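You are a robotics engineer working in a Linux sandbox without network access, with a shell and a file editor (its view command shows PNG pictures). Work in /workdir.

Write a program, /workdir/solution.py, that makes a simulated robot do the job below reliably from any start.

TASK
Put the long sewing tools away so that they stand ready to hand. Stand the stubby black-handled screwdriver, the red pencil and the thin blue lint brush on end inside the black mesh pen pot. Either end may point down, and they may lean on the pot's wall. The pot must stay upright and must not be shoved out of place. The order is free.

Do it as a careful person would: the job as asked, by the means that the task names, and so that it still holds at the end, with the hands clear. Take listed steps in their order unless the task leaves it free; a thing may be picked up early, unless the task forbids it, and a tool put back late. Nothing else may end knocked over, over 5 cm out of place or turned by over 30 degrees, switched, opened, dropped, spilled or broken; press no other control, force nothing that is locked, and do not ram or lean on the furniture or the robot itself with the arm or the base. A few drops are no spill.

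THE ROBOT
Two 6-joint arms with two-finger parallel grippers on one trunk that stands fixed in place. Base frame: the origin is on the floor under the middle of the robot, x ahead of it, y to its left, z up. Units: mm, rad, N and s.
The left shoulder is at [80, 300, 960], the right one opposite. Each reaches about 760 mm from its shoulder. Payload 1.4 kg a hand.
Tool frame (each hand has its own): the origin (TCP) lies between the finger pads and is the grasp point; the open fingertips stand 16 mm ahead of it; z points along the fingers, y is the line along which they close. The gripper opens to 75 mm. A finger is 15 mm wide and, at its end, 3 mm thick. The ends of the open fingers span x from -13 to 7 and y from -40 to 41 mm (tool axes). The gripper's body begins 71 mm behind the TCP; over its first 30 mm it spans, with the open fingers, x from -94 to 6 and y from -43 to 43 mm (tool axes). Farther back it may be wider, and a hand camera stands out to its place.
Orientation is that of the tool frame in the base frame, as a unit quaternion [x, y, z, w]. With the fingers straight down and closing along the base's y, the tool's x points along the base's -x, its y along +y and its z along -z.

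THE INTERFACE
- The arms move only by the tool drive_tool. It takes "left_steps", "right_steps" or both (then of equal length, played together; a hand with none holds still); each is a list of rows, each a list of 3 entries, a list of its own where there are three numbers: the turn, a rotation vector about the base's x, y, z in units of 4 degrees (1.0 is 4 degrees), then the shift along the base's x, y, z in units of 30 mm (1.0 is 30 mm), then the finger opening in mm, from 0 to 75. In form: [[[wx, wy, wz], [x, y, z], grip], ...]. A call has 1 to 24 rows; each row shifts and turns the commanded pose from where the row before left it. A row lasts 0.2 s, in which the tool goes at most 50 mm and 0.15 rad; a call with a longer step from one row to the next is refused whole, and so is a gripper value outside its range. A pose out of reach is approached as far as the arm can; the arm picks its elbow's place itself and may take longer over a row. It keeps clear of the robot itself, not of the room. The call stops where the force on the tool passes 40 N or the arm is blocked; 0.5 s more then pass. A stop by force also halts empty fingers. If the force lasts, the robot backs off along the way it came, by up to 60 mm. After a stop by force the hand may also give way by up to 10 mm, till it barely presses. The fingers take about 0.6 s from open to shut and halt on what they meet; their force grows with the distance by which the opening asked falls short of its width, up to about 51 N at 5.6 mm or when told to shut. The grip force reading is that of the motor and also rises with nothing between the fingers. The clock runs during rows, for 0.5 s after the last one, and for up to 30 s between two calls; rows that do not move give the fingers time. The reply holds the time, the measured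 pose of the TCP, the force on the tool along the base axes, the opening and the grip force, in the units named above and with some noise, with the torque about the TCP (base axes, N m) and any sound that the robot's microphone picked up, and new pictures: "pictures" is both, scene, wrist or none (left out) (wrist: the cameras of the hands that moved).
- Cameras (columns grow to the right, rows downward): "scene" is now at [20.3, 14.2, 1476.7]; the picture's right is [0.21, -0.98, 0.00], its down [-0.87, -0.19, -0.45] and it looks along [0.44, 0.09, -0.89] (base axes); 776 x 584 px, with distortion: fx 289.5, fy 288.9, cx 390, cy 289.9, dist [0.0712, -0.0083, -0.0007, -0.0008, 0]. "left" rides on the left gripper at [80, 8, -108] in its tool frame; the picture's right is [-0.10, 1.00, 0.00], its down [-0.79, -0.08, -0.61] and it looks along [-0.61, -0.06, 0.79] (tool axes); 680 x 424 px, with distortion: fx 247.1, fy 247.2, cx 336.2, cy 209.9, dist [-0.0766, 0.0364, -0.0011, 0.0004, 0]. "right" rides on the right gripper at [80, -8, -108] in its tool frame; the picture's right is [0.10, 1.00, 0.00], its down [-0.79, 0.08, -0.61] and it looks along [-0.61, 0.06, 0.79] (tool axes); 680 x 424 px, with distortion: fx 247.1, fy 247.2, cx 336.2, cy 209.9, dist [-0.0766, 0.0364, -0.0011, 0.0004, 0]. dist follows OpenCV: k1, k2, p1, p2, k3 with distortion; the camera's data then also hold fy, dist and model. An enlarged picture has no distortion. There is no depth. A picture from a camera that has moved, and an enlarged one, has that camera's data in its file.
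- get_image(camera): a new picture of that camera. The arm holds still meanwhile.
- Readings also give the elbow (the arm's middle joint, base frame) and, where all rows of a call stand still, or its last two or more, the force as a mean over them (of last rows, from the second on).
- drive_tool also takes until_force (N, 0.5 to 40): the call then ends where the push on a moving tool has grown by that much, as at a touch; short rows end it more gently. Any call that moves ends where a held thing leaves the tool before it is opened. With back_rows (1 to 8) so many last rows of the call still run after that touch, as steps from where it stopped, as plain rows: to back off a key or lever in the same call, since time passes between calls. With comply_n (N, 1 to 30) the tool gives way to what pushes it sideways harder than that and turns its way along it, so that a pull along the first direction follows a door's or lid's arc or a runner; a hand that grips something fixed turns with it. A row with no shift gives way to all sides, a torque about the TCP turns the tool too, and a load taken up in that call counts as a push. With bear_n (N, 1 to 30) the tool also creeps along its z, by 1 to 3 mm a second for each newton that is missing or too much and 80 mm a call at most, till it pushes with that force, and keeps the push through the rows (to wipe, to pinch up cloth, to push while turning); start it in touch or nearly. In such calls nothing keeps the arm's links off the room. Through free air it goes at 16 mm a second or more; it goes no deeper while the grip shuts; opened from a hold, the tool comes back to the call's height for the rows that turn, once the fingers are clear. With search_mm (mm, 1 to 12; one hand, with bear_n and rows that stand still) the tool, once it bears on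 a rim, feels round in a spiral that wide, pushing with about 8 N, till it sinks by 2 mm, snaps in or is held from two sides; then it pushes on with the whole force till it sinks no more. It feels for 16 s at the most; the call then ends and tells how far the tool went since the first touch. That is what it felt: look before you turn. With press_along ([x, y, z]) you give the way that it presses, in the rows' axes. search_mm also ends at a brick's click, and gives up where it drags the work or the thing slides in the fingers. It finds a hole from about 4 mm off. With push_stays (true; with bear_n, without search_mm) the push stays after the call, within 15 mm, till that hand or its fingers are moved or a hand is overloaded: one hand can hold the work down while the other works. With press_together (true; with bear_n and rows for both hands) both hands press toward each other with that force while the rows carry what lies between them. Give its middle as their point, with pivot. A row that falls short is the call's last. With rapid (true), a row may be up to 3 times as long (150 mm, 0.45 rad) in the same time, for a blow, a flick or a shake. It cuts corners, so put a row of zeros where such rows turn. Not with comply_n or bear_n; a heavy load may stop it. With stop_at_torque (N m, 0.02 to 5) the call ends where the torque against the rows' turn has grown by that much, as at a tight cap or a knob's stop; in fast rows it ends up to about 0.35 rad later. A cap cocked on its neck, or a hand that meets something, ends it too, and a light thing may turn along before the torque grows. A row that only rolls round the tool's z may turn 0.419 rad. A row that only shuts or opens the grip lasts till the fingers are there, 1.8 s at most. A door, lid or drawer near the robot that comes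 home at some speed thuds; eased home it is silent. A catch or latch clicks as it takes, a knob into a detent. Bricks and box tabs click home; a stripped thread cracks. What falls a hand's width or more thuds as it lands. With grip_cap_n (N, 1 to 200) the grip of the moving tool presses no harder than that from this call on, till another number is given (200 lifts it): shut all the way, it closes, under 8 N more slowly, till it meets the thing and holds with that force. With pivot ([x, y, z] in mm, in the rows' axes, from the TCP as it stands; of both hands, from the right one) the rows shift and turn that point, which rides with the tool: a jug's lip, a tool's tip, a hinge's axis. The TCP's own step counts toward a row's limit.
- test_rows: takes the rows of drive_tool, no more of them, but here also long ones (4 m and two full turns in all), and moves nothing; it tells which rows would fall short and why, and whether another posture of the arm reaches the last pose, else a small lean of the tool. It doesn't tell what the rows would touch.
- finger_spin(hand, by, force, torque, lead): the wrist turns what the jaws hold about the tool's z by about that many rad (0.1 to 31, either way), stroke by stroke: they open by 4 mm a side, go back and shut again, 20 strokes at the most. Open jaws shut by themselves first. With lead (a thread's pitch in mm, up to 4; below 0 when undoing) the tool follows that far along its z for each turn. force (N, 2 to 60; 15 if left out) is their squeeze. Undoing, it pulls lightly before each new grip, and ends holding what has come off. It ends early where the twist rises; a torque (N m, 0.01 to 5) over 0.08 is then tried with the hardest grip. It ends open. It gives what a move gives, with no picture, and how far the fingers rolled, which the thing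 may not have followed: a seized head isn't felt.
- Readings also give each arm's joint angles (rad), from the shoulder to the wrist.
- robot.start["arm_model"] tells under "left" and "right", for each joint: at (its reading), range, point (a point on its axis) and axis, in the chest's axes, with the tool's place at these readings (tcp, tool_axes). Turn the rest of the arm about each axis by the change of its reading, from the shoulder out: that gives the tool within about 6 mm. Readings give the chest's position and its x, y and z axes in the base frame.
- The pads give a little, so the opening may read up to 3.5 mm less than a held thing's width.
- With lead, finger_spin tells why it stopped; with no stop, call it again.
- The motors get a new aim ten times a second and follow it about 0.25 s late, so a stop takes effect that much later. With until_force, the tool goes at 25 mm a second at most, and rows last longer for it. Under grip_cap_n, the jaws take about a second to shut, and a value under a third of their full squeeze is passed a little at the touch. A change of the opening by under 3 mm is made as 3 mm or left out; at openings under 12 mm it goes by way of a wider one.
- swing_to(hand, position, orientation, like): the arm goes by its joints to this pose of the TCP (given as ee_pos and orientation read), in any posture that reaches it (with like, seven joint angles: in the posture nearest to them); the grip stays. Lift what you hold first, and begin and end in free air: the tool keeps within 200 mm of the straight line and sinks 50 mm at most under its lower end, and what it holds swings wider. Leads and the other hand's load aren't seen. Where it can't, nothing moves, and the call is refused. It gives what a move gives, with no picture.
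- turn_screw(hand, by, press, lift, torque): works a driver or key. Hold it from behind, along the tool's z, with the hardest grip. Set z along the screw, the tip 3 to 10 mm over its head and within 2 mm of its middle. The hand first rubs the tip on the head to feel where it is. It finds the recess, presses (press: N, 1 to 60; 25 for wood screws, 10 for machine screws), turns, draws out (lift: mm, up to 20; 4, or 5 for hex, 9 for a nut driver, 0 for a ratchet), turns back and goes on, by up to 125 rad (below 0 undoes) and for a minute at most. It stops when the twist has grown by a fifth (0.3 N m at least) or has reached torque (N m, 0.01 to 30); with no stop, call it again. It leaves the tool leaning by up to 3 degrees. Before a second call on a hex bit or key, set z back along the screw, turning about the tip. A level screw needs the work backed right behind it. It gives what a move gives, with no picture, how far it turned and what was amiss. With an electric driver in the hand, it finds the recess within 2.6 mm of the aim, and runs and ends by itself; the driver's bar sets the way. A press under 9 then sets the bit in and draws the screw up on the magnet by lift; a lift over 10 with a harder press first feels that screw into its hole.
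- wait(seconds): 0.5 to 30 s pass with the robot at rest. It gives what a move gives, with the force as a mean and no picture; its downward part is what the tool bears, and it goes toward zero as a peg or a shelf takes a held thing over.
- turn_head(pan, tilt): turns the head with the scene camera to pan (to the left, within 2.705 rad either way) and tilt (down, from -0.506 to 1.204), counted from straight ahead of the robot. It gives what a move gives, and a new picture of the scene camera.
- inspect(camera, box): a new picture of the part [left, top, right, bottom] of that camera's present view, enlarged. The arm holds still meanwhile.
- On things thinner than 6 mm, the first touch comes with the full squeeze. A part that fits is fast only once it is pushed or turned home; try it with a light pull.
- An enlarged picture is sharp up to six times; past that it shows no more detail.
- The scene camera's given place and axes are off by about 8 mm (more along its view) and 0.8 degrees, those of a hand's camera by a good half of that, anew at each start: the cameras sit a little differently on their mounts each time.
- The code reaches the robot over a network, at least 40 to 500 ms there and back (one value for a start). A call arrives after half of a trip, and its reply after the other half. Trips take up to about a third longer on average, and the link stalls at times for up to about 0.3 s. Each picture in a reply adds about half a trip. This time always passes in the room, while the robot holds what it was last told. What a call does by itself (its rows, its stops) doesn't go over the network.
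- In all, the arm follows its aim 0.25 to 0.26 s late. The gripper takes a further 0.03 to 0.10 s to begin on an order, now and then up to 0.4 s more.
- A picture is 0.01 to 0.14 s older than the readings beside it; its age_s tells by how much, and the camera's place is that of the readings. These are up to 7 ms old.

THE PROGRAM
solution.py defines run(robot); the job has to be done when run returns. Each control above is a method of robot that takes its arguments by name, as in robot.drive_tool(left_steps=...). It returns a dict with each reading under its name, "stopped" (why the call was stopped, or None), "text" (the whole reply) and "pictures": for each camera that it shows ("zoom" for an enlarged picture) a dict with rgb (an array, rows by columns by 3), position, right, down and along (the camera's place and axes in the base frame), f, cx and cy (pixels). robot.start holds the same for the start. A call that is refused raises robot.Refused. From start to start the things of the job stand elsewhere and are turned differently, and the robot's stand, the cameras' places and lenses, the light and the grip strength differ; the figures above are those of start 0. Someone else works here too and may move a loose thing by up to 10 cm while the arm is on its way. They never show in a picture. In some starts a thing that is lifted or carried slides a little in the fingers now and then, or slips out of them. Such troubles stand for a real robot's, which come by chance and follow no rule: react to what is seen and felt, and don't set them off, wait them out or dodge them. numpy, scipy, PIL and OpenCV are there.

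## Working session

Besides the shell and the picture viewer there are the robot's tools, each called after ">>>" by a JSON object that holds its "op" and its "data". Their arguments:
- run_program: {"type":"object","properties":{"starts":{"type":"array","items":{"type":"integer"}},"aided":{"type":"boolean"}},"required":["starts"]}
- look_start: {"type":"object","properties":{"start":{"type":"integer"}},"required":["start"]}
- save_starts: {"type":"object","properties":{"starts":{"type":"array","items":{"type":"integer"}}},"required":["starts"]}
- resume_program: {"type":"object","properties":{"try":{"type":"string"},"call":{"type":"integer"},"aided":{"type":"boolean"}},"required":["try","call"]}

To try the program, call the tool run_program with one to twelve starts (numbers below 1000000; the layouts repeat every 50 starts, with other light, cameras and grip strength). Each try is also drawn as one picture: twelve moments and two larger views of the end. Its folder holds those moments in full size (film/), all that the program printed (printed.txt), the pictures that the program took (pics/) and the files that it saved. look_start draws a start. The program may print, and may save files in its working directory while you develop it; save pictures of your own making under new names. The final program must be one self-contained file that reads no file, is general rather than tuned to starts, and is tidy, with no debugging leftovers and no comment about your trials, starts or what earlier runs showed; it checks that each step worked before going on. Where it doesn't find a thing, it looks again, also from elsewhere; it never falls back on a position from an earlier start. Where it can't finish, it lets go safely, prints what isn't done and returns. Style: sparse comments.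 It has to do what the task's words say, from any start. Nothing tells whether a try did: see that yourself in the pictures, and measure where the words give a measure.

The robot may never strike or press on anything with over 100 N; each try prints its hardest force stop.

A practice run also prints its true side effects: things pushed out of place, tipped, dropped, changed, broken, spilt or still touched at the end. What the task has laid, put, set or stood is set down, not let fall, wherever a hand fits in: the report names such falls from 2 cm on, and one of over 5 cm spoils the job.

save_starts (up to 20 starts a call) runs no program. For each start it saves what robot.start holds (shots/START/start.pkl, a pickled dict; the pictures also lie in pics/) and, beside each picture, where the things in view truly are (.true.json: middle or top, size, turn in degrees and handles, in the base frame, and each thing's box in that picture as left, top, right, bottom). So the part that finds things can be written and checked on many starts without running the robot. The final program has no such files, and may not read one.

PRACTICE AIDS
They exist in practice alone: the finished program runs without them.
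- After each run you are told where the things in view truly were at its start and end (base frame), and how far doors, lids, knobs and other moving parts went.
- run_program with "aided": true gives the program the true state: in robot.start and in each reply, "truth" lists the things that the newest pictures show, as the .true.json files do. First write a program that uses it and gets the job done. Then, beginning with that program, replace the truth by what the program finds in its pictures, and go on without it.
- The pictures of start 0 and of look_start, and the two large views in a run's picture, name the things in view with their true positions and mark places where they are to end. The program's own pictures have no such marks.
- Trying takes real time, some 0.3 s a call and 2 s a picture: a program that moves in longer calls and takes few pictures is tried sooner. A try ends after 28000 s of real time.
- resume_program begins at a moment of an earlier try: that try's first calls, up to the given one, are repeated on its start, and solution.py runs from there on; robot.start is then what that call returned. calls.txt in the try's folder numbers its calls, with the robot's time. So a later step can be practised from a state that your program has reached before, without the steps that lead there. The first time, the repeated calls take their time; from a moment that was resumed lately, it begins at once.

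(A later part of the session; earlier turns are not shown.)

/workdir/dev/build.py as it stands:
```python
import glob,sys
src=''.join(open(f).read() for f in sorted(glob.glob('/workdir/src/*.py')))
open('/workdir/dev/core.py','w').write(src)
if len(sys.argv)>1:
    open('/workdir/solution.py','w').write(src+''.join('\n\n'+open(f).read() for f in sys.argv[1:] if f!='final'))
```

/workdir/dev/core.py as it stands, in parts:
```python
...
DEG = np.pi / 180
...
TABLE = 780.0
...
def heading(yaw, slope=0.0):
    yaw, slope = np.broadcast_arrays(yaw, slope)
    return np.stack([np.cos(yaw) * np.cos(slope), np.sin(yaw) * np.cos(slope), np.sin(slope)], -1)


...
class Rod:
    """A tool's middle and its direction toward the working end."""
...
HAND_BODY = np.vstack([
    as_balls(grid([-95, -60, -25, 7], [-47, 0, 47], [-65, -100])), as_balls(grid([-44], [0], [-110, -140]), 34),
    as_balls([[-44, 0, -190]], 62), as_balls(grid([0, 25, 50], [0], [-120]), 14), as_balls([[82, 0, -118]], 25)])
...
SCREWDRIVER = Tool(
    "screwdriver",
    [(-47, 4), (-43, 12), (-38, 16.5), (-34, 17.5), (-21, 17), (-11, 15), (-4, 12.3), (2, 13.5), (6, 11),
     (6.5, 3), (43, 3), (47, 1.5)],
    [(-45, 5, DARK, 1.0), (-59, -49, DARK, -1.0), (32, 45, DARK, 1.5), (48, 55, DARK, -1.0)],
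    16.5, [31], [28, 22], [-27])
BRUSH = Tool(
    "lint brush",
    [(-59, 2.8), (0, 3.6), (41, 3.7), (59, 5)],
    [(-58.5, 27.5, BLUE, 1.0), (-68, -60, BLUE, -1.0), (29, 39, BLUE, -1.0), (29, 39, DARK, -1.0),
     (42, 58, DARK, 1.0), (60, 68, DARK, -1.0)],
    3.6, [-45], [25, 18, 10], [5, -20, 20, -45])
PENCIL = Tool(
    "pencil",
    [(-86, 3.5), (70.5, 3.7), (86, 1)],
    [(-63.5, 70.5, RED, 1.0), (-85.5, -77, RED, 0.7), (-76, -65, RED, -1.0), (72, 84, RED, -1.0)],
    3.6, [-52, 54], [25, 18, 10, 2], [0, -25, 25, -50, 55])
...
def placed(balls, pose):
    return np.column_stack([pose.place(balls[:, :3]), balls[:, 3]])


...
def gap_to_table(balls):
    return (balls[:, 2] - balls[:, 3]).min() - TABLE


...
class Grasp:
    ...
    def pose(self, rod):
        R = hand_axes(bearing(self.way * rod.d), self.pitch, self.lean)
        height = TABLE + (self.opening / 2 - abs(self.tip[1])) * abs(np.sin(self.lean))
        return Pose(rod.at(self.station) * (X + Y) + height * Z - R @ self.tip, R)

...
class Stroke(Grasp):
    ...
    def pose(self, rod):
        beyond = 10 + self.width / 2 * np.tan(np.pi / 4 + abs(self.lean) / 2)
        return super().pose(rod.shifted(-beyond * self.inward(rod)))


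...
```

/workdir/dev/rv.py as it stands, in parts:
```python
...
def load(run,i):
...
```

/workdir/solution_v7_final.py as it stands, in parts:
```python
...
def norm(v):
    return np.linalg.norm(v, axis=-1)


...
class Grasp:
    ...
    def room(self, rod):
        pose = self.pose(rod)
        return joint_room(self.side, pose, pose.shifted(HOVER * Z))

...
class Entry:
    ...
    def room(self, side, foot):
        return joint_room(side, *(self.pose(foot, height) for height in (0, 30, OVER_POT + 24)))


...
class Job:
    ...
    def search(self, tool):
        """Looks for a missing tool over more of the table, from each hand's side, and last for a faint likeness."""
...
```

View /workdir/dev/t.png

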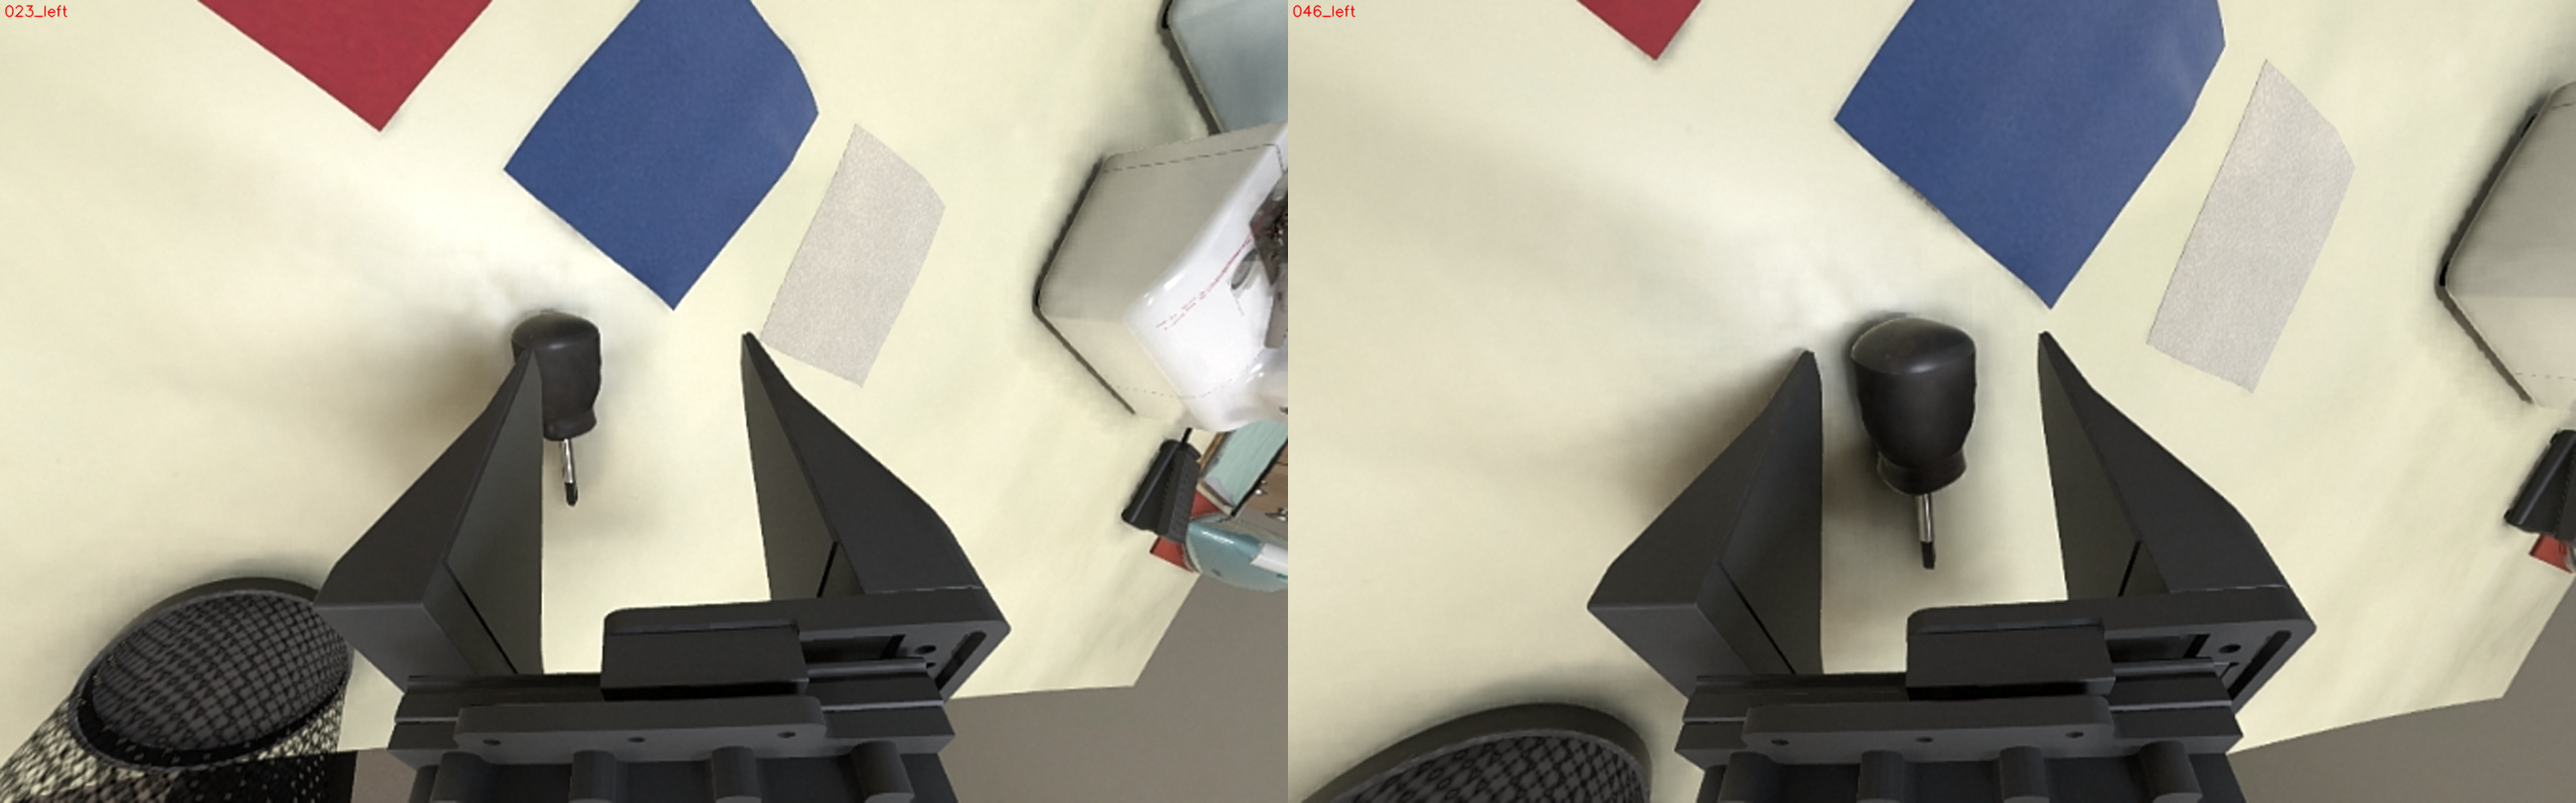

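>>> {"op": "run_program", "data": {"starts": [49,47,43], "aided": true}}

```text
start 49: the program ran to its end; ended at 721 s after 410 calls; force stops 0; side effects: none; picture: runs/045_start49/film.png
truly, at the start (base frame, mm): stubby screwdriver middle [585.0, -37.0, 796.0], turned -149.0 degrees; pen pot middle [443.0, 52.0, 829.0], turned -18.0 degrees; pencil middle [540.0, 258.0, 784.0], turned 173.0 degrees; lint brush middle [534.0, -282.0, 784.0], turned 69.0 degrees; marking chalk middle [724.0, 311.0, 783.0], turned -70.0 degrees; marking chalk middle [721.0, 239.0, 783.0], turned -20.0 degrees; calico swatch middle [724.0, -183.0, 780.0], its own corners [[657.0, -131.0, 781.0], [661.0, -230.0, 780.0], [790.0, -232.0, 780.0], [785.0, -134.0, 781.0]], 100% lying open; cotton swatch middle [733.0, 97.0, 780.0], its own corners [[679.0, 162.0, 780.0], [661.0, 65.0, 782.0], [786.0, 34.0, 780.0], [804.0, 131.0, 780.0]], 100% lying open; denim swatch middle [723.0, -44.0, 781.0], its own corners [[671.0, 22.0, 781.0], [650.0, -74.0, 781.0], [774.0, -107.0, 781.0], [795.0, -11.0, 781.0]], 100% lying open
truly, at the end (base frame, mm): stubby screwdriver middle [444.0, 51.0, 831.0], turned 125.0 degrees; pen pot middle [443.0, 52.0, 829.0], turned -18.0 degrees; pencil middle [415.0, 67.0, 870.0], turned 156.0 degrees; lint brush middle [430.0, 60.0, 836.0], turned -113.0 degrees
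truly, parts that move: front machine take-up lever slides from 0 (shut) to 46 (open) mm: 0 at the start, 0 to 0 on the way, 0 at the end; front machine tension dial turns from 0 (shut) to 200 (open) degrees: 80 at the start, 80 to 80 on the way, 80 at the end; front machine threader grip turns from 0 (shut) to 10 (open) degrees: -0 at the start, -0 to -0 on the way, -0 at the end; front machine needle bar slides from 0 (shut) to 32 (open) mm: 0 at the start, 0 to 0 on the way, 0 at the end; tweezers leg turns from 0 (shut) to 3 (open) degrees: -0 at the start, -0 to -0 on the way, -0 at the end; front machine presser foot slides from 0 (shut) to 9 (open) mm: -0 at the start, -0 to -0 on the way, -0 at the end; front machine stitch length dial turns from 0 (shut) to 120 (open) degrees: 40 at the start, 40 to 40 on the way, 40 at the end; front machine stitch dial turns from 0 (shut) to 180 (open) degrees: 0 at the start, 0 to 0 on the way, 0 at the end
Trying again: the screwdriver is out of this hand's reach
All three tools stand in the pot.

start 47: the program ran to its end; ended at 976 s after 528 calls; force stops 0; side effects: none; picture: runs/045_start47/film.png
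truly, at the start (base frame, mm): stubby screwdriver middle [537.0, -228.0, 796.0], turned -138.0 degrees; pen pot middle [583.0, -98.0, 829.0], turned -6.0 degrees; pencil middle [581.0, 134.0, 784.0], turned 9.0 degrees; lint brush middle [605.0, -322.0, 784.0], turned 171.0 degrees; marking chalk middle [724.0, 261.0, 783.0], turned -70.0 degrees; calico swatch middle [724.0, -233.0, 780.0], its own corners [[657.0, -181.0, 781.0], [661.0, -280.0, 780.0], [790.0, -282.0, 780.0], [785.0, -184.0, 781.0]], 100% lying open; marking chalk middle [721.0, 189.0, 783.0], turned -20.0 degrees; denim swatch middle [723.0, -94.0, 781.0], its own corners [[671.0, -28.0, 781.0], [650.0, -124.0, 781.0], [774.0, -157.0, 781.0], [795.0, -61.0, 781.0]], 100% lying open; cotton swatch middle [733.0, 47.0, 780.0], its own corners [[679.0, 112.0, 780.0], [661.0, 15.0, 782.0], [786.0, -16.0, 780.0], [804.0, 81.0, 780.0]], 100% lying open
truly, at the end (base frame, mm): stubby screwdriver middle [596.0, -84.0, 830.0], turned 29.0 degrees; pen pot middle [583.0, -98.0, 829.0], turned -6.0 degrees; pencil middle [575.0, -86.0, 855.0], turned -62.0 degrees; lint brush middle [576.0, -123.0, 843.0], turned 49.0 degrees
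truly, parts that move: front machine presser foot slides from 0 (shut) to 9 (open) mm: -0 at the start, -0 to -0 on the way, -0 at the end; front machine tension dial turns from 0 (shut) to 200 (open) degrees: 80 at the start, 80 to 80 on the way, 80 at the end; front machine bobbin cover slides from 0 (shut) to 32 (open) mm: 0 at the start, 0 to 0 on the way, 0 at the end; front machine feed dog slides from -3 (shut) to 3 (open) mm: -0 at the start, -0 to -0 on the way, -0 at the end; front machine take-up lever slides from 0 (shut) to 46 (open) mm: 0 at the start, 0 to 0 on the way, 0 at the end; tweezers leg turns from 0 (shut) to 3 (open) degrees: -0 at the start, -0 to -0 on the way, -0 at the end; front machine reverse lever slides from 0 (shut) to 13 (open) mm: -0 at the start, -0 to -0 on the way, -0 at the end; front machine stitch length dial turns from 0 (shut) to 120 (open) degrees: 40 at the start, 40 to 40 on the way, 40 at the end
Trying again: the screwdriver is not in the fingers
Trying again: the screwdriver is not in the fingers
Trying again: the screwdriver is not in the fingers
Trying again: the screwdriver is not in the fingers
Trying again: the lint brush may have been moved
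All three tools stand in the pot.

start 43: the program ran to its end; ended at 570 s after 300 calls; force stops 0; side effects: none; picture: runs/045_start43/film.png
truly, at the start (base frame, mm): stubby screwdriver middle [638.0, -169.0, 796.0], turned -18.0 degrees; pen pot middle [510.0, 83.0, 829.0], turned -30.0 degrees; pencil middle [593.0, 113.0, 784.0], turned 97.0 degrees; lint brush middle [626.0, -40.0, 784.0], turned -56.0 degrees; marking chalk middle [774.0, 311.0, 783.0], turned -70.0 degrees; marking chalk middle [771.0, 239.0, 783.0], turned -20.0 degrees; calico swatch middle [774.0, -183.0, 780.0], its own corners [[707.0, -131.0, 781.0], [711.0, -230.0, 780.0], [840.0, -232.0, 780.0], [835.0, -134.0, 781.0]], 100% lying open; cotton swatch middle [783.0, 97.0, 780.0], its own corners [[729.0, 162.0, 780.0], [711.0, 65.0, 782.0], [836.0, 34.0, 780.0], [854.0, 131.0, 780.0]], 100% lying open
truly, at the end (base frame, mm): stubby screwdriver middle [512.0, 85.0, 831.0], turned -96.0 degrees; pen pot middle [507.0, 83.0, 829.0], turned -32.0 degrees; pencil middle [529.0, 84.0, 859.0], turned 47.0 degrees; lint brush middle [494.0, 86.0, 837.0], turned -101.0 degrees
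truly, parts that move: front machine bobbin cover slides from 0 (shut) to 32 (open) mm: 0 at the start, 0 to 0 on the way, 0 at the end; front machine threader grip turns from 0 (shut) to 10 (open) degrees: -0 at the start, -0 to -0 on the way, -0 at the end; front machine needle bar slides from 0 (shut) to 32 (open) mm: 0 at the start, 0 to 0 on the way, 0 at the end; front machine needle clamp screw turns from 0 (shut) to 180 (open) degrees: 0 at the start, 0 to 0 on the way, 0 at the end; front machine presser foot slides from 0 (shut) to 9 (open) mm: -0 at the start, -0 to -0 on the way, -0 at the end
Trying again: the screwdriver is not in the fingers
All three tools stand in the pot.
```

```bash
cd /workdir; for r in 045_start49 045_start47 045_start43; do echo == $r; grep -n "SHIFT\|POT GRASP\|SETBACK\|STOP\|SOUND\|picked\|grip 0\|find_lying.*screwdriver" runs/$r/trace.txt | cut -c1-230 | head -48; done
```

```text
== 045_start49
1:[3] grip 0.00 -> 0.00
2:[6] grip 0.00 -> 0.00
4:[9] find_lying v3 screwdriver [585.8 -38.4 794.4] yaw -151 tilt 86 score 28.9 q 0.64 1.00  true [585.0, -37.0, 796.0] yaw -149.0 tilt 0
6:[9] find_lying v4 screwdriver [585.7 -38.8 793.9] yaw -151 tilt 85 score 29.5 q 0.65 1.00  true [585.0, -37.0, 796.0] yaw -149.0 tilt 0
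7:[9] SHIFT screwdriver Grasp right s-27 w1 p-36 l0 ([475.0, -140.0], -90, np.float64(0.04), 43)
9:[11] find_lying v5 screwdriver [594.  -25.6 795.4] yaw -150 tilt 80 score 24.6 q 0.70 1.00  true [585.0, -37.0, 796.0] yaw -149.0 tilt 0
10:[11] SHIFT screwdriver Grasp left s-27 w-1 p18 l-24 ([573.0, 360.0], 120, np.float64(0.05), 21)
11:[13] grip 0.00 -> 0.00
13:[16] find_lying v6 screwdriver [594.3 -28.9 797.5] yaw -151 tilt 84 score 21.6 q 0.53 0.88  true [585.0, -37.0, 796.0] yaw -149.0 tilt 0
16:[26] SETBACK the screwdriver is out of this hand's reach
17:[29] grip 0.00 -> 0.00
20:[31] find_lying v8 screwdriver [594.1 -27.  794.1] yaw -151 tilt 85 score 29.1 q 0.64 1.00  true [585.0, -37.0, 796.0] yaw -149.0 tilt 0
22:[31] find_lying v9 screwdriver [594.3 -27.1 793.7] yaw -150 tilt 85 score 29.5 q 0.65 1.00  true [585.0, -37.0, 796.0] yaw -149.0 tilt 0
23:[31] SHIFT screwdriver Grasp left s-27 w1 p-36 l24 ([573.0, 340.0], 120, np.float64(0.05), 28)
25:[34] find_lying v10 screwdriver [574.6 -29.6 809.2] yaw -153 tilt 83 score 22.4 q 0.74 0.68  true [585.0, -37.0, 796.0] yaw -149.0 tilt 0
31:[74] grip 0.00 -> 35.10
32:[75] picked [17.2  0.  -3. ] -37 plan [ 18.1   0.  -13.2] offset [-10.9   7.9] w 35.10
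35:[90] grip 0.00 -> 0.00
38:[92] find_lying v13 screwdriver [578.4 336.7 796.5] yaw 132 tilt 90 score 32.8 q 0.63 1.00  true [573.0, 340.0, 796.0] yaw 127.0 tilt 0
40:[92] SHIFT screwdriver Grasp left s-27 w1 p-30 l0 ([558.0, 340.0], 120, np.float64(0.12), 41)
42:[94] find_lying v15 screwdriver [571.4 347.3 801.4] yaw 120 tilt 87 score 30.4 q 0.90 0.72  true [573.0, 340.0, 796.0] yaw 127.0 tilt 0
48:[125] grip 0.00 -> 34.80
49:[126] picked [ 24.2  -0.  -14. ] -31 plan [ 21.1   0.  -11.8] offset [-4.2 16.8] w 34.80
52:[147] grip 0.00 -> 0.00
55:[149] find_lying v18 screwdriver [554.4 363.  796.4] yaw 129 tilt 90 score 34.7 q 0.65 1.00  true [554.0, 365.0, 796.0] yaw 125.0 tilt 0
57:[149] POT GRASP screwdriver Grasp left s31 w-1 p28 l0 room 0.20 gap 111.52
59:[152] find_lying v20 screwdriver [553.5 358.9 788.2] yaw 123 tilt 78 score 40.8 q 0.77 1.00  true [554.0, 365.0, 796.0] yaw 125.0 tilt 0
64:[181] grip 0.00 -> 5.70
65:[182] picked [28.2  0.  18.1] -157 plan [31.1  0.  16. ] offset [-1.8  6.3] w 5.70
80:[220] grip 0.00 -> 0.00
90:[227] POT GRASP lint brush Grasp right s-45 w1 p25 l0 room 0.35 gap 295.67
96:[244] grip 0.00 -> 6.30
97:[245] picked [36.4 -0.  31. ] 29 plan [38.3  0.  31.8] offset [-4.  -3.8] w 6.30
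118:[294] grip 0.00 -> 0.00
128:[301] SHIFT pencil Grasp left s0 w1 p-12 l0 ([471.0, 280.0], 105, np.float64(0.14), 123)
133:[317] grip 0.00 -> 6.30
134:[318] picked [ 8.3 -0.  11.8] -17 plan [ 5.3  0.  12.5] offset [-0.8  9.2] w 6.30
137:[339] grip 0.00 -> 0.00
147:[346] POT GRASP pencil Grasp left s54 w-1 p25 l0 room 0.53 gap 194.15
152:[362] grip 0.00 -> 5.70
153:[363] picked [44.9 -0.  35.5] -157 plan [46.5  0.  35.6] offset [-7.3  2.2] w 5.70
168:[403] grip 0.00 -> 0.00
== 045_start47
1:[3] grip 0.00 -> 0.00
2:[6] grip 0.00 -> 0.00
6:[9] find_lying v4 screwdriver [ 539.8 -232.   795.3] yaw -141 tilt 88 score 21.8 q 0.48 1.00  true [537.0, -228.0, 796.0] yaw -138.0 tilt 0
7:[9] SHIFT screwdriver Grasp right s-27 w1 p-36 l-12 ([471.0, -300.0], -105, np.float64(0.34), 27)
9:[11] find_lying v5 screwdriver [ 542.6 -233.9  806.1] yaw -126 tilt 79 score 20.5 q 0.63 1.00  true [537.0, -228.0, 796.0] yaw -138.0 tilt 0
17:[55] grip 0.00 -> 32.20
18:[56] picked [ 22.5   0.  -14.4] -42 plan [ 18.1   0.  -13.2] offset [-3.2  3.2] w 28.40
19:[57] STOPPED stopped in row 1 (right hand): the held thing left the tool; the commanded pose is now the measured one
20:[57] SETBACK the screwdriver is not in the fingers
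24:[60] find_lying v10 screwdriver [ 482.9 -195.3  796.9] yaw -123 tilt 89 score 21.2 q 0.46 1.00  true [487.0, -194.0, 790.0] yaw -117.0 tilt 154
25:[60] SHIFT screwdriver Grasp right s-27 w1 p-36 l0 ([452.0, -200.0], -90, np.float64(0.66), 25)
27:[62] find_lying v11 screwdriver [ 489.5 -191.7  796. ] yaw -116 tilt 87 score 30.1 q 0.81 1.00  true [487.0, -194.0, 790.0] yaw -117.0 tilt 154
32:[91] grip 0.00 -> 33.80
33:[92] picked [ 22.7  -0.  -18.1] -39 plan [ 18.1   0.  -13.2] offset [0.  8.7] w 33.00
36:[111] grip 0.00 -> 0.00
40:[113] find_lying v15 screwdriver [ 448.8 -186.4  797.6] yaw -98 tilt 88 score 24.5 q 0.51 1.00  true [451.0, -187.0, 790.0] yaw -92.0 tilt 154
41:[113] POT GRASP screwdriver Grasp right s31 w-1 p28 l0 room 0.44 gap 91.28
43:[116] find_lying v16 screwdriver [ 447.9 -183.7  793.1] yaw -91 tilt 83 score 51.3 q 0.90 1.00  true [451.0, -187.0, 790.0] yaw -92.0 tilt 154
46:[128] grip 0.00 -> 5.60
47:[129] picked [26.6 -0.  19.9] -162 plan [31.1  0.  16. ] offset [-6.3  8.8] w 5.60
48:[130] STOPPED stopped in row 8 (right hand): the held thing left the tool; the commanded pose is now the measured one
49:[130] SETBACK the screwdriver is not in the fingers
53:[134] find_lying v19 screwdriver [ 476.4 -239.8  797. ] yaw -93 tilt 89 score 25.6 q 0.54 1.00  true [478.0, -244.0, 790.0] yaw -87.0 tilt 154
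54:[134] POT GRASP screwdriver Grasp right s31 w-1 p28 l0 room 0.44 gap 62.76
56:[137] find_lying v20 screwdriver [ 475.7 -240.5  793.8] yaw -86 tilt 82 score 50.7 q 0.89 1.00  true [478.0, -244.0, 790.0] yaw -87.0 tilt 154
59:[149] grip 0.00 -> 5.60
60:[150] picked [26.5 -0.  19.4] -162 plan [31.1  0.  16. ] offset [-7.4  7.8] w 5.60
61:[151] STOPPED stopped in row 6 (right hand): the held thing left the tool; the commanded pose is now the measured one
62:[151] SETBACK the screwdriver is not in the fingers
66:[155] find_lying v23 screwdriver [ 524.3 -270.5  790.5] yaw -87 tilt 78 score 23.0 q 0.54 1.00  true [520.0, -267.0, 794.0] yaw -100.0 tilt 100
67:[155] SHIFT screwdriver Grasp right s-27 w-1 p6 l0 ([467.0, -300.0], -105, np.float64(0.21), 37)
69:[158] find_lying v24 screwdriver [ 520.  -258.3  796.6] yaw -87 tilt 86 score 25.7 q 0.56 1.00  true [520.0, -267.0, 794.0] yaw -100.0 tilt 100
72:[171] grip 0.00 -> 31.20
73:[172] picked [-22.9  -0.   -1.3] -176 plan [-26.7   0.   -3.2] offset [-9.1 21. ] w 31.20
76:[189] grip 0.00 -> 0.00
80:[191] find_lying v27 screwdriver [ 474.5 -302.7  797.5] yaw -115 tilt 88 score 26.4 q 0.54 1.00  true [474.0, -305.0, 794.0] yaw -116.0 tilt 100
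81:[191] POT GRASP screwdriver Grasp right s31 w-1 p28 l0 room 0.44 gap 75.13
83:[194] find_lying v28 screwdriver [ 476.  -301.8  797.6] yaw -106 tilt 78 score 45.4 q 0.83 1.00  true [474.0, -305.0, 794.0] yaw -116.0 tilt 100
86:[206] grip 0.00 -> 5.60
87:[207] STOPPED stopped in row 7 (right hand): the held thing left the tool; the commanded pose is now the measured one
88:[207] SETBACK the screwdriver is not in the fingers
92:[211] find_lying v31 screwdriver [ 464.4 -307.1  797.2] yaw -113 tilt 89 score 26.9 q 0.54 1.00  true [465.0, -309.0, 794.0] yaw -115.0 tilt 100
93:[211] POT GRASP screwdriver Grasp right s31 w-1 p28 l0 room 0.49 gap 84.97
95:[214] find_lying v32 screwdriver [ 467.2 -306.2  795.9] yaw -105 tilt 79 score 48.1 q 0.86 1.00  true [465.0, -309.0, 794.0] yaw -115.0 tilt 100
98:[226] grip 0.00 -> 5.60
99:[227] picked [26.4 -0.  20.3] -161 plan [31.1  0.  16. ] offset [-8.1 10.5] w 5.60
115:[266] grip 0.00 -> 0.00
125:[273] SHIFT lint brush Grasp right s5 w1 p-30 l0 ([463.0, -320.0], 75, np.float64(0.25), 117)
== 045_start43
1:[3] grip 0.00 -> 0.00
2:[6] grip 0.00 -> 0.00
6:[9] find_lying v4 screwdriver [ 642.2 -162.8  796. ] yaw -19 tilt 89 score 33.1 q 0.79 1.00  true [638.0, -169.0, 796.0] yaw -18.0 tilt 0
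7:[9] SHIFT screwdriver Grasp right s-27 w-1 p-36 l0 ([512.0, -260.0], -90, np.float64(0.13), 65)
9:[12] find_lying v5 screwdriver [ 618.8 -160.5  797.2] yaw -23 tilt 84 score 26.5 q 0.74 1.00  true [638.0, -169.0, 796.0] yaw -18.0 tilt 0
12:[30] grip 0.00 -> 0.00
13:[31] SETBACK the screwdriver is not in the fingers
15:[38] grip 0.00 -> 0.00
19:[40] find_lying v8 screwdriver [ 627.6 -166.4  796.4] yaw -63 tilt 90 score 31.5 q 0.60 1.00  true [644.0, -177.0, 796.0] yaw -59.0 tilt 0
20:[40] SHIFT screwdriver Grasp right s-27 w1 p6 l18 ([492.0, -180.0], -90, np.float64(0.07), 51)
22:[42] find_lying v9 screwdriver [ 636.6 -183.   789.4] yaw -63 tilt 76 score 43.4 q 0.81 1.00  true [644.0, -177.0, 796.0] yaw -59.0 tilt 0
25:[56] grip 0.00 -> 35.60
26:[57] picked [26.6  0.  15.1] 19 plan [27.   0.   2.4] offset [-13.6 -13.5] w 35.60
29:[72] grip 0.00 -> 0.00
33:[74] find_lying v12 screwdriver [ 482.2 -195.9  796. ] yaw -87 tilt 89 score 24.3 q 0.51 1.00  true [494.0, -199.0, 796.0] yaw -86.0 tilt 22
34:[74] POT GRASP screwdriver Grasp right s31 w-1 p28 l0 room 0.38 gap 206.31
36:[77] find_lying v13 screwdriver [ 495.  -202.8  807.4] yaw -87 tilt 77 score 35.1 q 0.70 1.00  true [494.0, -199.0, 796.0] yaw -86.0 tilt 22
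39:[89] grip 0.00 -> 5.70
40:[90] picked [29.2  0.  12.3] -146 plan [31.1  0.  16. ] offset [ -5.1 -12.4] w 5.70
55:[132] grip 0.00 -> 0.00
65:[139] SHIFT lint brush Stroke right s5 w1 p6 l40 ([520.4908770904833, -123.36409685310764], -55, np.float64(0.26), 32)
77:[167] POT GRASP lint brush Grasp right s-45 w1 p25 l7 room 0.31 gap 22.91
83:[182] grip 0.00 -> 6.50
84:[183] picked [36.3  0.  31.8] 26 plan [38.3  0.  31.8] offset [-14.8 -11.8] w 6.50
99:[221] grip 0.00 -> 0.00
119:[238] POT GRASP pencil Grasp left s54 w-1 p25 l7 room 0.17 gap 35.76
124:[253] grip 0.00 -> 5.70
125:[254] picked [44.  0. 36.] -154 plan [46.5  0.  35.6] offset [-16.1  -9.1] w 5.70
140:[293] grip 0.00 -> 0.00
```

```bash
cd /workdir; cat > solution.py <<'E'
def run(robot):
    print(robot.start["text"][:900])
    r = robot.get_image(camera="left")
    print([(t['name'], t['centre'], t['yaw'], t['tilt']) for t in r.get('truth') or [] if 'screwdriver' in t['name']])
E
```

```text
(no output)
```

>>> {"op": "resume_program", "data": {"try": "044_start49", "call": 37, "aided": true}}

```text
start 49: the program ran to its end; ended at 99 s after 1 calls; force stops 0; side effects: plate screwdriver is still touched; picture: runs/046_start49/film.png
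truly, at the start (base frame, mm): stubby screwdriver middle [585.0, -37.0, 796.0], turned -149.0 degrees; pen pot middle [443.0, 52.0, 829.0], turned -18.0 degrees; pencil middle [540.0, 258.0, 784.0], turned 173.0 degrees; lint brush middle [534.0, -282.0, 784.0], turned 69.0 degrees; marking chalk middle [724.0, 311.0, 783.0], turned -70.0 degrees; marking chalk middle [721.0, 239.0, 783.0], turned -20.0 degrees; calico swatch middle [724.0, -183.0, 780.0], its own corners [[657.0, -131.0, 781.0], [661.0, -230.0, 780.0], [790.0, -232.0, 780.0], [785.0, -134.0, 781.0]], 100% lying open; cotton swatch middle [733.0, 97.0, 780.0], its own corners [[679.0, 162.0, 780.0], [661.0, 65.0, 782.0], [786.0, 34.0, 780.0], [804.0, 131.0, 780.0]], 100% lying open; denim swatch middle [723.0, -44.0, 781.0], its own corners [[671.0, 22.0, 781.0], [650.0, -74.0, 781.0], [774.0, -107.0, 781.0], [795.0, -11.0, 781.0]], 100% lying open
truly, at the end (base frame, mm): stubby screwdriver middle [576.0, -32.0, 826.0], turned -153.0 degrees; pen pot middle [443.0, 52.0, 829.0], turned -18.0 degrees; pencil middle [540.0, 258.0, 784.0], turned 173.0 degrees; lint brush middle [534.0, -282.0, 784.0], turned 69.0 degrees; denim swatch middle [723.0, -44.0, 781.0], its own corners [[671.0, 22.0, 781.0], [650.0, -74.0, 781.0], [774.0, -107.0, 781.0], [795.0, -11.0, 781.0]], 100% lying open; cotton swatch middle [733.0, 97.0, 780.0], its own corners [[679.0, 162.0, 780.0], [661.0, 65.0, 782.0], [786.0, 34.0, 780.0], [804.0, 131.0, 780.0]], 100% lying open; calico swatch middle [724.0, -183.0, 780.0], its own corners [[657.0, -131.0, 781.0], [661.0, -230.0, 780.0], [790.0, -232.0, 780.0], [785.0, -134.0, 781.0]], 100% lying open; duster middle [875.0, 13.0, 781.0], its own corners [[805.0, 73.0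, 781.0], [814.0, -56.0, 781.0], [944.0, -47.0, 781.0], [934.0, 82.0, 781.0]], 100% lying open; marking chalk middle [721.0, 239.0, 783.0], turned -20.0 degrees; broken plastic bobbin middle [925.0, -90.0, 786.0], turned -60.0 degrees; empty bobbin middle [920.0, -120.0, 786.0], turned -90.0 degrees; thimble middle [900.0, 150.0, 790.0], turned -90.0 degrees; marking chalk middle [724.0, 311.0, 783.0], turned -70.0 degrees; empty bobbin middle [920.0, -165.0, 786.0], turned -90.0 degrees; empty parts tray middle [840.0, 270.0, 789.0], turned -90.0 degrees; coat button middle [996.0, 44.0, 784.0], turned -7.0 degrees
truly, parts that move: front machine take-up lever slides from 0 (shut) to 46 (open) mm: 0 at the start, 0 to 0 on the way, 0 at the end; front machine tension dial turns from 0 (shut) to 200 (open) degrees: 80 at the start, 80 to 80 on the way, 80 at the end
t: 98.7
left_ee_pos: [609.9, -11.8, 831.2]
left_orientation: [0.933, 0.267, 0.191, 0.15]
left_ft_force: [7.1, -5.5, -3.2]
left_torque: [0.04, -0.09, -0.01]
left_width: 35.7
left_grasp_force: 21.8
left_joint angles: [0.606, 1.11, 0.0, 0.885, 0.667, 1.674, -2.002]
left_elbow: [271.1, 154.0, 1077.1]
right_ee_pos: [417.2, -415.7, 1133.9]
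right_orientation: [-0.584, 0.518, -0.15, 0.606]
right_ft_force: [1.4, -0.5, 1.4]
right_torque: [-0.03, 0.0, 0.0]
right_width: 0.0
right_grasp_force: 20.6
right_joint angles: [-0.7, -0.225, 0.0, 1.951, 0.553, 0.346, -1.765]
right_elbow: [30.1, -275.0, 1217.0]
left joints allow a turn about the tool's z of: [0.0, -0.524]
chest position: [0.2, -0.0, 959.9]
chest axes: [[1.0, 0.0, 0.0], [0.0, 1.0, 0.0], [0.0, 0.0, 1.0]]
head pan, tilt: [0.0, 0.949]
[('stubby screwdriver', [576.0, -32.0, 826.0], -153.0, 4)]
```

>>> {"op": "resume_program", "data": {"try": "044_start49", "call": 38, "aided": true}}

```text
start 49: the program ran to its end; ended at 111 s after 1 calls; force stops 0; side effects: none; picture: runs/047_start49/film.png
truly, at the start (base frame, mm): stubby screwdriver middle [585.0, -37.0, 796.0], turned -149.0 degrees; pen pot middle [443.0, 52.0, 829.0], turned -18.0 degrees; pencil middle [540.0, 258.0, 784.0], turned 173.0 degrees; lint brush middle [534.0, -282.0, 784.0], turned 69.0 degrees; marking chalk middle [724.0, 311.0, 783.0], turned -70.0 degrees; marking chalk middle [721.0, 239.0, 783.0], turned -20.0 degrees; calico swatch middle [724.0, -183.0, 780.0], its own corners [[657.0, -131.0, 781.0], [661.0, -230.0, 780.0], [790.0, -232.0, 780.0], [785.0, -134.0, 781.0]], 100% lying open; cotton swatch middle [733.0, 97.0, 780.0], its own corners [[679.0, 162.0, 780.0], [661.0, 65.0, 782.0], [786.0, 34.0, 780.0], [804.0, 131.0, 780.0]], 100% lying open; denim swatch middle [723.0, -44.0, 781.0], its own corners [[671.0, 22.0, 781.0], [650.0, -74.0, 781.0], [774.0, -107.0, 781.0], [795.0, -11.0, 781.0]], 100% lying open
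truly, at the end (base frame, mm): stubby screwdriver middle [696.0, -65.0, 797.0], turned -140.0 degrees; pen pot middle [443.0, 52.0, 829.0], turned -18.0 degrees; pencil middle [540.0, 258.0, 784.0], turned 173.0 degrees; lint brush middle [534.0, -282.0, 784.0], turned 69.0 degrees; cotton swatch middle [733.0, 97.0, 780.0], its own corners [[679.0, 162.0, 780.0], [661.0, 65.0, 782.0], [786.0, 34.0, 780.0], [804.0, 131.0, 780.0]], 100% lying open; denim swatch middle [728.0, -46.0, 781.0], its own corners [[679.0, 23.0, 781.0], [653.0, -72.0, 781.0], [775.0, -113.0, 781.0], [801.0, -18.0, 781.0]], 100% lying open; marking chalk middle [721.0, 239.0, 783.0], turned -20.0 degrees; calico swatch middle [724.0, -183.0, 780.0], its own corners [[657.0, -131.0, 781.0], [661.0, -230.0, 780.0], [790.0, -232.0, 780.0], [785.0, -134.0, 781.0]], 100% lying open; duster middle [875.0, 13.0, 781.0], its own corners [[805.0, 73.0, 781.0], [814.0, -56.0, 781.0], [944.0, -47.0, 781.0], [934.0, 82.0, 781.0]], 100% lying open; thimble middle [900.0, 150.0, 790.0], turned -90.0 degrees; empty parts tray middle [840.0, 270.0, 789.0], turned -90.0 degrees; broken plastic bobbin middle [925.0, -90.0, 786.0], turned -60.0 degrees; empty bobbin middle [920.0, -120.0, 786.0], turned -90.0 degrees; empty bobbin middle [920.0, -165.0, 786.0], turned -90.0 degrees; coat button middle [996.0, 44.0, 784.0], turned -7.0 degrees; coat button middle [1002.0, 95.0, 784.0], turned -35.0 degrees
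t: 110.5
left_ee_pos: [622.2, 33.0, 875.9]
left_orientation: [0.846, 0.46, 0.167, 0.213]
left_ft_force: [-11.7, 6.6, -0.6]
left_torque: [-0.01, -0.08, 0.01]
left_width: 16.2
left_grasp_force: 0.0
left_joint angles: [0.531, 1.012, 0.0, 0.888, 0.698, 1.635, -1.632]
left_elbow: [270.1, 177.0, 1100.1]
right_ee_pos: [417.5, -414.8, 1133.9]
right_orientation: [-0.585, 0.518, -0.149, 0.607]
right_ft_force: [0.3, -1.0, 2.0]
right_torque: [0.0, 0.01, 0.03]
right_width: 0.0
right_grasp_force: 20.6
right_joint angles: [-0.698, -0.227, 0.0, 1.951, 0.552, 0.346, -1.765]
right_elbow: [30.1, -275.0, 1217.0]
left joints allow a turn about the tool's z of: [0.349, -0.698]
chest position: [0.2, -0.0, 959.9]
chest axes: [[1.0, 0.0, 0.0], [0.0, 1.0, 0.0], [0.0, 0.0, 1.0]]
head pan, tilt: [0.0, 0.949]
stopped in row 7 (left hand): the held thing left the tool; the commanded pose is now the measured one
[('stubby screwdriver', [696.0, -65.0, 797.0], -140.0, 20)]
```

```bash
cd /workdir; cp solution_v7_final.py solution.py; cat > dev/slips2.py <<'E'
import glob,pickle,re,numpy as np
from scipy.spatial.transform import Rotation
np.set_printoptions(precision=0,suppress=True)
N={'screwdriver':'stubby screwdriver','lint brush':'lint brush','pencil':'pencil'}
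tot=0;picks=0
for d in sorted(glob.glob('runs/0[2-4]*')):
    try: T=open(d+'/trace.txt').read().split('\n'); L=pickle.load(open(d+'/log.pkl','rb'))['calls']
    except Exception as e: continue
    tot+=1; picks+=sum('picked' in l for l in T)
    C={n:(nm,k,r) for n,nm,k,r in L}
    g=''
    for i,l in enumerate(T):
        if 'SHIFT' in l or 'POT GRASP' in l: g=' '.join(l.split()[1:10]); g=re.sub(r' \(.*| room.*','',g)
        if 'held thing left' in l:
            n=int(l[1:l.index(']')]); nm,k,r=C[n]; s='left' if 'left_steps' in k else 'right'
            name=next(x for x in N if x in g)
            p=np.array(r[s+'_ee_pos']); z=Rotation.from_quat(r[s+'_orientation']).as_matrix()[:,2]
            after=None
            for m in T[i:i+14]:
                q=re.search(r'find_lying v\d+ '+name+r' \[([^\]]*)\]',m)
                if q: after=np.array(q.group(1).split(),float);break
            print(d[5:],n,g[:52].ljust(52),'h',round(p[2]-790),'at',p[:2],'z',np.round(z[:2]*10),'->',None if after is None else (after[:2]-p[:2],round(np.linalg.norm(after[:2]-p[:2]))))
print(tot,picks)
E
python3 dev/slips2.py | sed 's/array//g' | cut -c1-150
```

```text
022_start11 244 POT GRASP pencil Grasp left s-52 w1 p25 l0           h 41 at [517. 114.] z [3. 3.] -> (([34., 27.]), 44)
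022_start14 24 SHIFT screwdriver Grasp right s-27 w1 p-6 l0         h 108 at [ 522. -319.] z [ 2. -0.] -> (([-40.,   1.]), 40)
022_start14 45 SHIFT screwdriver Grasp right s-27 w1 p-18 l0        h 44 at [ 504. -334.] z [ 2. -2.] -> (([-24.,   9.]), 26)
022_start14 70 SHIFT screwdriver Grasp right s-27 w1 p0 l-12        h 159 at [ 528. -334.] z [3. 1.] -> (([25., -2.]), 25)
022_start14 154 SHIFT screwdriver Grasp right s-27 w1 p-24 l12       h 99 at [ 571. -323.] z [ 4. -1.] -> (([-113., -111.]), 158)
022_start14 201 SHIFT screwdriver Grasp right s-27 w1 p6 l0          h 42 at [ 453. -466.] z [-0.  1.] -> (([ 4., 27.]), 27)
023_start14 28 SHIFT screwdriver Grasp right s-27 w1 p-6 l0         h 46 at [ 526. -367.] z [ 0. -1.] -> (([-22.,  67.]), 71)
025_start50 77 POT GRASP screwdriver Grasp right s31 w-1 p28 l0     h 48 at [ 497. -211.] z [-0.  5.] -> (([-1., 40.]), 40)
025_start50 111 POT GRASP screwdriver Grasp right s31 w-1 p28 l0     h 50 at [ 492. -214.] z [-0.  5.] -> (([-5., 30.]), 30)
026_start105 26 SHIFT screwdriver Grasp right s-27 w-1 p0 l0         h 45 at [462. -96.] z [-0. -0.] -> (([ 17., -21.]), 27)
026_start122 30 SHIFT screwdriver Grasp right s-27 w-1 p6 l0         h 64 at [ 516. -289.] z [-0.  1.] -> (([ -1., -25.]), 25)
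026_start122 56 SHIFT screwdriver Grasp right s-27 w-1 p-6 l0        h 44 at [ 485. -276.] z [-0. -1.] -> (([-12., -35.]), 37)
029_start35 97 POT GRASP screwdriver Grasp right s31 w-1 p28 l0     h 113 at [ 505. -158.] z [1. 5.] -> (([149.,  24.]), 151)
041_start35 258 SHIFT pencil Grasp right s-50 w1 p24 l-24            h 78 at [631. -69.] z [4. 4.] -> None
041_start85 441 POT GRASP pencil Grasp right s54 w-1 p25 l0          h 93 at [ 550. -236.] z [2. 4.] -> (([-0., 32.]), 32)
042_start235 36 SHIFT screwdriver Grasp right s-27 w-1 p-12 l0       h 70 at [ 539. -200.] z [2. 0.] -> (([44., 11.]), 46)
045_start47 57 SHIFT screwdriver Grasp right s-27 w1 p-36 l-12      h 51 at [ 566. -199.] z [2. 6.] -> (([-83.,   3.]), 83)
045_start47 130 POT GRASP screwdriver Grasp right s31 w-1 p28 l0     h 92 at [ 489. -202.] z [1. 5.] -> (([-12., -38.]), 40)
045_start47 151 POT GRASP screwdriver Grasp right s31 w-1 p28 l0     h 84 at [ 509. -256.] z [1. 4.] -> (([ 15., -14.]), 21)
045_start47 207 POT GRASP screwdriver Grasp right s31 w-1 p28 l0     h 49 at [ 462. -332.] z [1. 5.] -> (([ 2., 25.]), 26)
49 279
```

```bash
cd /workdir; cat dev/t19.py; cat dev/leans.py | head -30; nproc; ls shots | wc -l
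```

```text
from core import *
import json,time,sys
N={'stubby screwdriver':SCREWDRIVER,'lint brush':BRUSH,'pencil':PENCIL}
class V: camera=Pose(np.array([33,0,1488.]),np.eye(3))
jig=float(sys.argv[1]);rng=np.random.default_rng(int(jig))
for i in map(int,sys.argv[2:]) if len(sys.argv)>2 else range(30):
    T={t['name']:t for t in json.load(open(f'shots/{i}/pics/000_scene.true.json'))['things']}
    foot=np.array(T['pen pot']['centre'][:2]+[TABLE]);edge=T['marking chalk']['centre'][0]-334
    sc=Scene([V],foot,{},{N[n]:Rod(np.array(T[n]['centre'][:2]+[TABLE+N[n].axis_height]),heading(T[n]['yaw']*DEG)) for n in N})
    m=np.zeros((1000,1200),np.uint8);m[int(edge)-16:int(edge)+270,:1000]=1;cv2.circle(m,(int(foot[1]+600),int(foot[0])),45,0,-1)
    sc.is_bare=lambda p:m[p[...,0].astype(int),p[...,1].astype(int)+600]>0
    job=Job.__new__(Job);job.scene=sc;o=[];t0=time.time()
    for tool in TOOLS:
        for _ in range(50):
            r=sc.lying[tool];r=Rod(r.c+jig*heading(rng.uniform(0,7)),turn(rng.normal(0,jig/300)*Z)@r.d)
            if sc.gap(tool.balls(r),tool)>20 and edge+20<tool.balls(r)[:,0].min() and tool.balls(r)[:,0].max()<edge+280: sc.lying[tool]=r;break
        sides=job.reaching_sides(tool);txt=''
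        for _ in range(5):
            rod=sc.lying[tool];g=plan_pot_grasp(tool,sc,sides,[])
            if g: break
            g,lie=plan_shift(tool,sc,sides,[])
            if g is None: txt+=f'NONE {rod.c[:2].round()} {bearing(rod.d)/DEG:.0f}';break
            txt+=f'{type(g).__name__[0]}{g.side[0]} s{g.station} p{g.pitch/DEG:.0f} l{g.lean/DEG:.0f} r{g.room(rod):.2f} g{g.gap(rod,sc):.0f}'+(f' pull{norm(lie.c-rod.c):.0f}' if isinstance(g,Stroke) else '')+'; '
            sc.lying[tool]=lie
        o.append(txt);del sc.lying[tool]
    print(str(i).ljust(2),' | '.join(o),round(time.time()-t0),flush=True)
import glob,re,sys
rows=[]
for f in sorted(glob.glob('runs/*/trace.txt')):
    if int(f[5:8])<int(sys.argv[1]): continue
    L=open(f).read().split('\n');g=None
    for i,l in enumerate(L):
        m=re.search(r'(SHIFT|POT GRASP) (\w+(?: brush)?) (Grasp|Stroke) (\w+) s(\S+) w(\S+) p(\S+) l(\S+)',l)
        if m: g=m.groups()
        m=re.search(r'grip 0.00 -> (\S+)',l)
        if m and g and i and 'fit_lying' in L[i-1]:
            nxt=' '.join(L[i+1:i+3])
            out='CLOSE' if 'SETBACK' in L[i+1] and float(m[1])<2.5 else 'LIFT' if 'SETBACK' in L[i+1] else 'later' if 'SETBACK' in L[i+2] else 'ok'
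            rows.append((abs(int(g[7])),g[1],f[5:-10],l.split()[0],g[3],g[4],g[5],g[6],g[7],m[1],out))
        elif 'not in the fingers' in l and g and 'fit_lying' in L[i-1]:
            rows.append((abs(int(g[7])),g[1],f[5:-10],l.split()[0],g[3],g[4],g[5],g[6],g[7],'-','CLOSE'))
from collections import Counter
for r in sorted(rows):
    if r[0]>=8 or r[-1]!='ok': print(*r)
print(Counter((r[0],r[-1]) for r in rows))
2
40
```

```bash
cd /workdir; python3 dev/build.py; cat > dev/t20.py <<'E'
from core import *
import sys
leans = (0, 8, -8, 18, -18, 24, -24, 32, -32, 40, -40, 48, -48)
def opts(tool,st,pitches,kinds,maxlean):
    gs=[k(side,tool,s,w,p*DEG,l*DEG) for k in kinds for side in ('right',) for s in st for w in (1,-1) for p in pitches for l in leans if abs(l)<=maxlean]
    r0=Rod(np.array([500,0,TABLE+tool.axis_height]),X)
    return [g for g in gs if gap_to_table(placed(HAND_BODY,g.pose(r0)))>8]
def far(gs,tool,yaw):
    # farthest distance of the middle straight ahead of the right shoulder
    best=560
    for g in gs:
        while g.room(Rod(np.array([60+best+10,-300,TABLE+tool.axis_height]),heading(yaw*DEG)))>0.02: best+=10
    return best
P=range(-36,25,6);P2=range(-48,37,6)
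yaws=range(0,360,30)
print('yaw'.ljust(26),list(yaws))
for name,tool,st,pp,kinds,ml in [('sd now grasp',SCREWDRIVER,[-27],P,[Grasp],48),('sd now stroke',SCREWDRIVER,[-27],P,[Stroke],48),('sd wide grasp',SCREWDRIVER,[-27],P2,[Grasp],48),('sd shaft',SCREWDRIVER,[31],P,[Grasp],33),('sd shaft wide',SCREWDRIVER,[31],P2,[Grasp],33),('sd shaft stroke',SCREWDRIVER,[36],P2,[Stroke],48),
  ('brush grasp',BRUSH,BRUSH.handles,P,[Grasp],33),('brush wide',BRUSH,BRUSH.handles+[35],P2,[Grasp],33),('brush stroke',BRUSH,BRUSH.handles,P,[Stroke],48),('brush stroke wide',BRUSH,BRUSH.handles+[45],P2,[Stroke],48),
  ('pencil grasp',PENCIL,PENCIL.handles,P,[Grasp],33),('pencil stroke',PENCIL,PENCIL.handles,P,[Stroke],48)]:
    gs=opts(tool,st,pp,kinds,ml)
    print(name.ljust(26),[far(gs,tool,y) for y in yaws])
E
cd dev; time python3 t20.py
```

```text
yaw                        [0, 30, 60, 90, 120, 150, 180, 210, 240, 270, 300, 330]
sd now grasp               [640, 710, 730, 700, 700, 660, 590, 660, 700, 700, 730, 710]
sd now stroke              [640, 700, 690, 650, 660, 650, 600, 650, 660, 650, 690, 700]
sd wide grasp              [690, 750, 740, 700, 710, 700, 640, 700, 710, 700, 740, 750]
sd shaft                   [580, 630, 660, 640, 680, 690, 640, 690, 680, 640, 660, 630]
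sd shaft wide              [630, 670, 670, 640, 690, 730, 700, 730, 690, 640, 670, 670]
sd shaft stroke            [630, 660, 690, 690, 720, 720, 700, 720, 720, 690, 690, 660]
brush grasp                [660, 700, 690, 640, 680, 680, 630, 680, 680, 640, 690, 700]
brush wide                 [710, 740, 700, 640, 700, 730, 700, 730, 700, 640, 700, 740]
brush stroke               [660, 730, 730, 690, 720, 700, 640, 700, 720, 690, 730, 730]
brush stroke wide          [710, 730, 730, 690, 730, 730, 710, 730, 730, 690, 730, 730]
pencil grasp               [660, 710, 690, 640, 690, 710, 670, 710, 690, 640, 690, 710]
pencil stroke              [660, 730, 730, 690, 730, 740, 670, 740, 730, 690, 730, 730]
real	0m21.509s
user	0m21.489s
sys	0m0.063s
```

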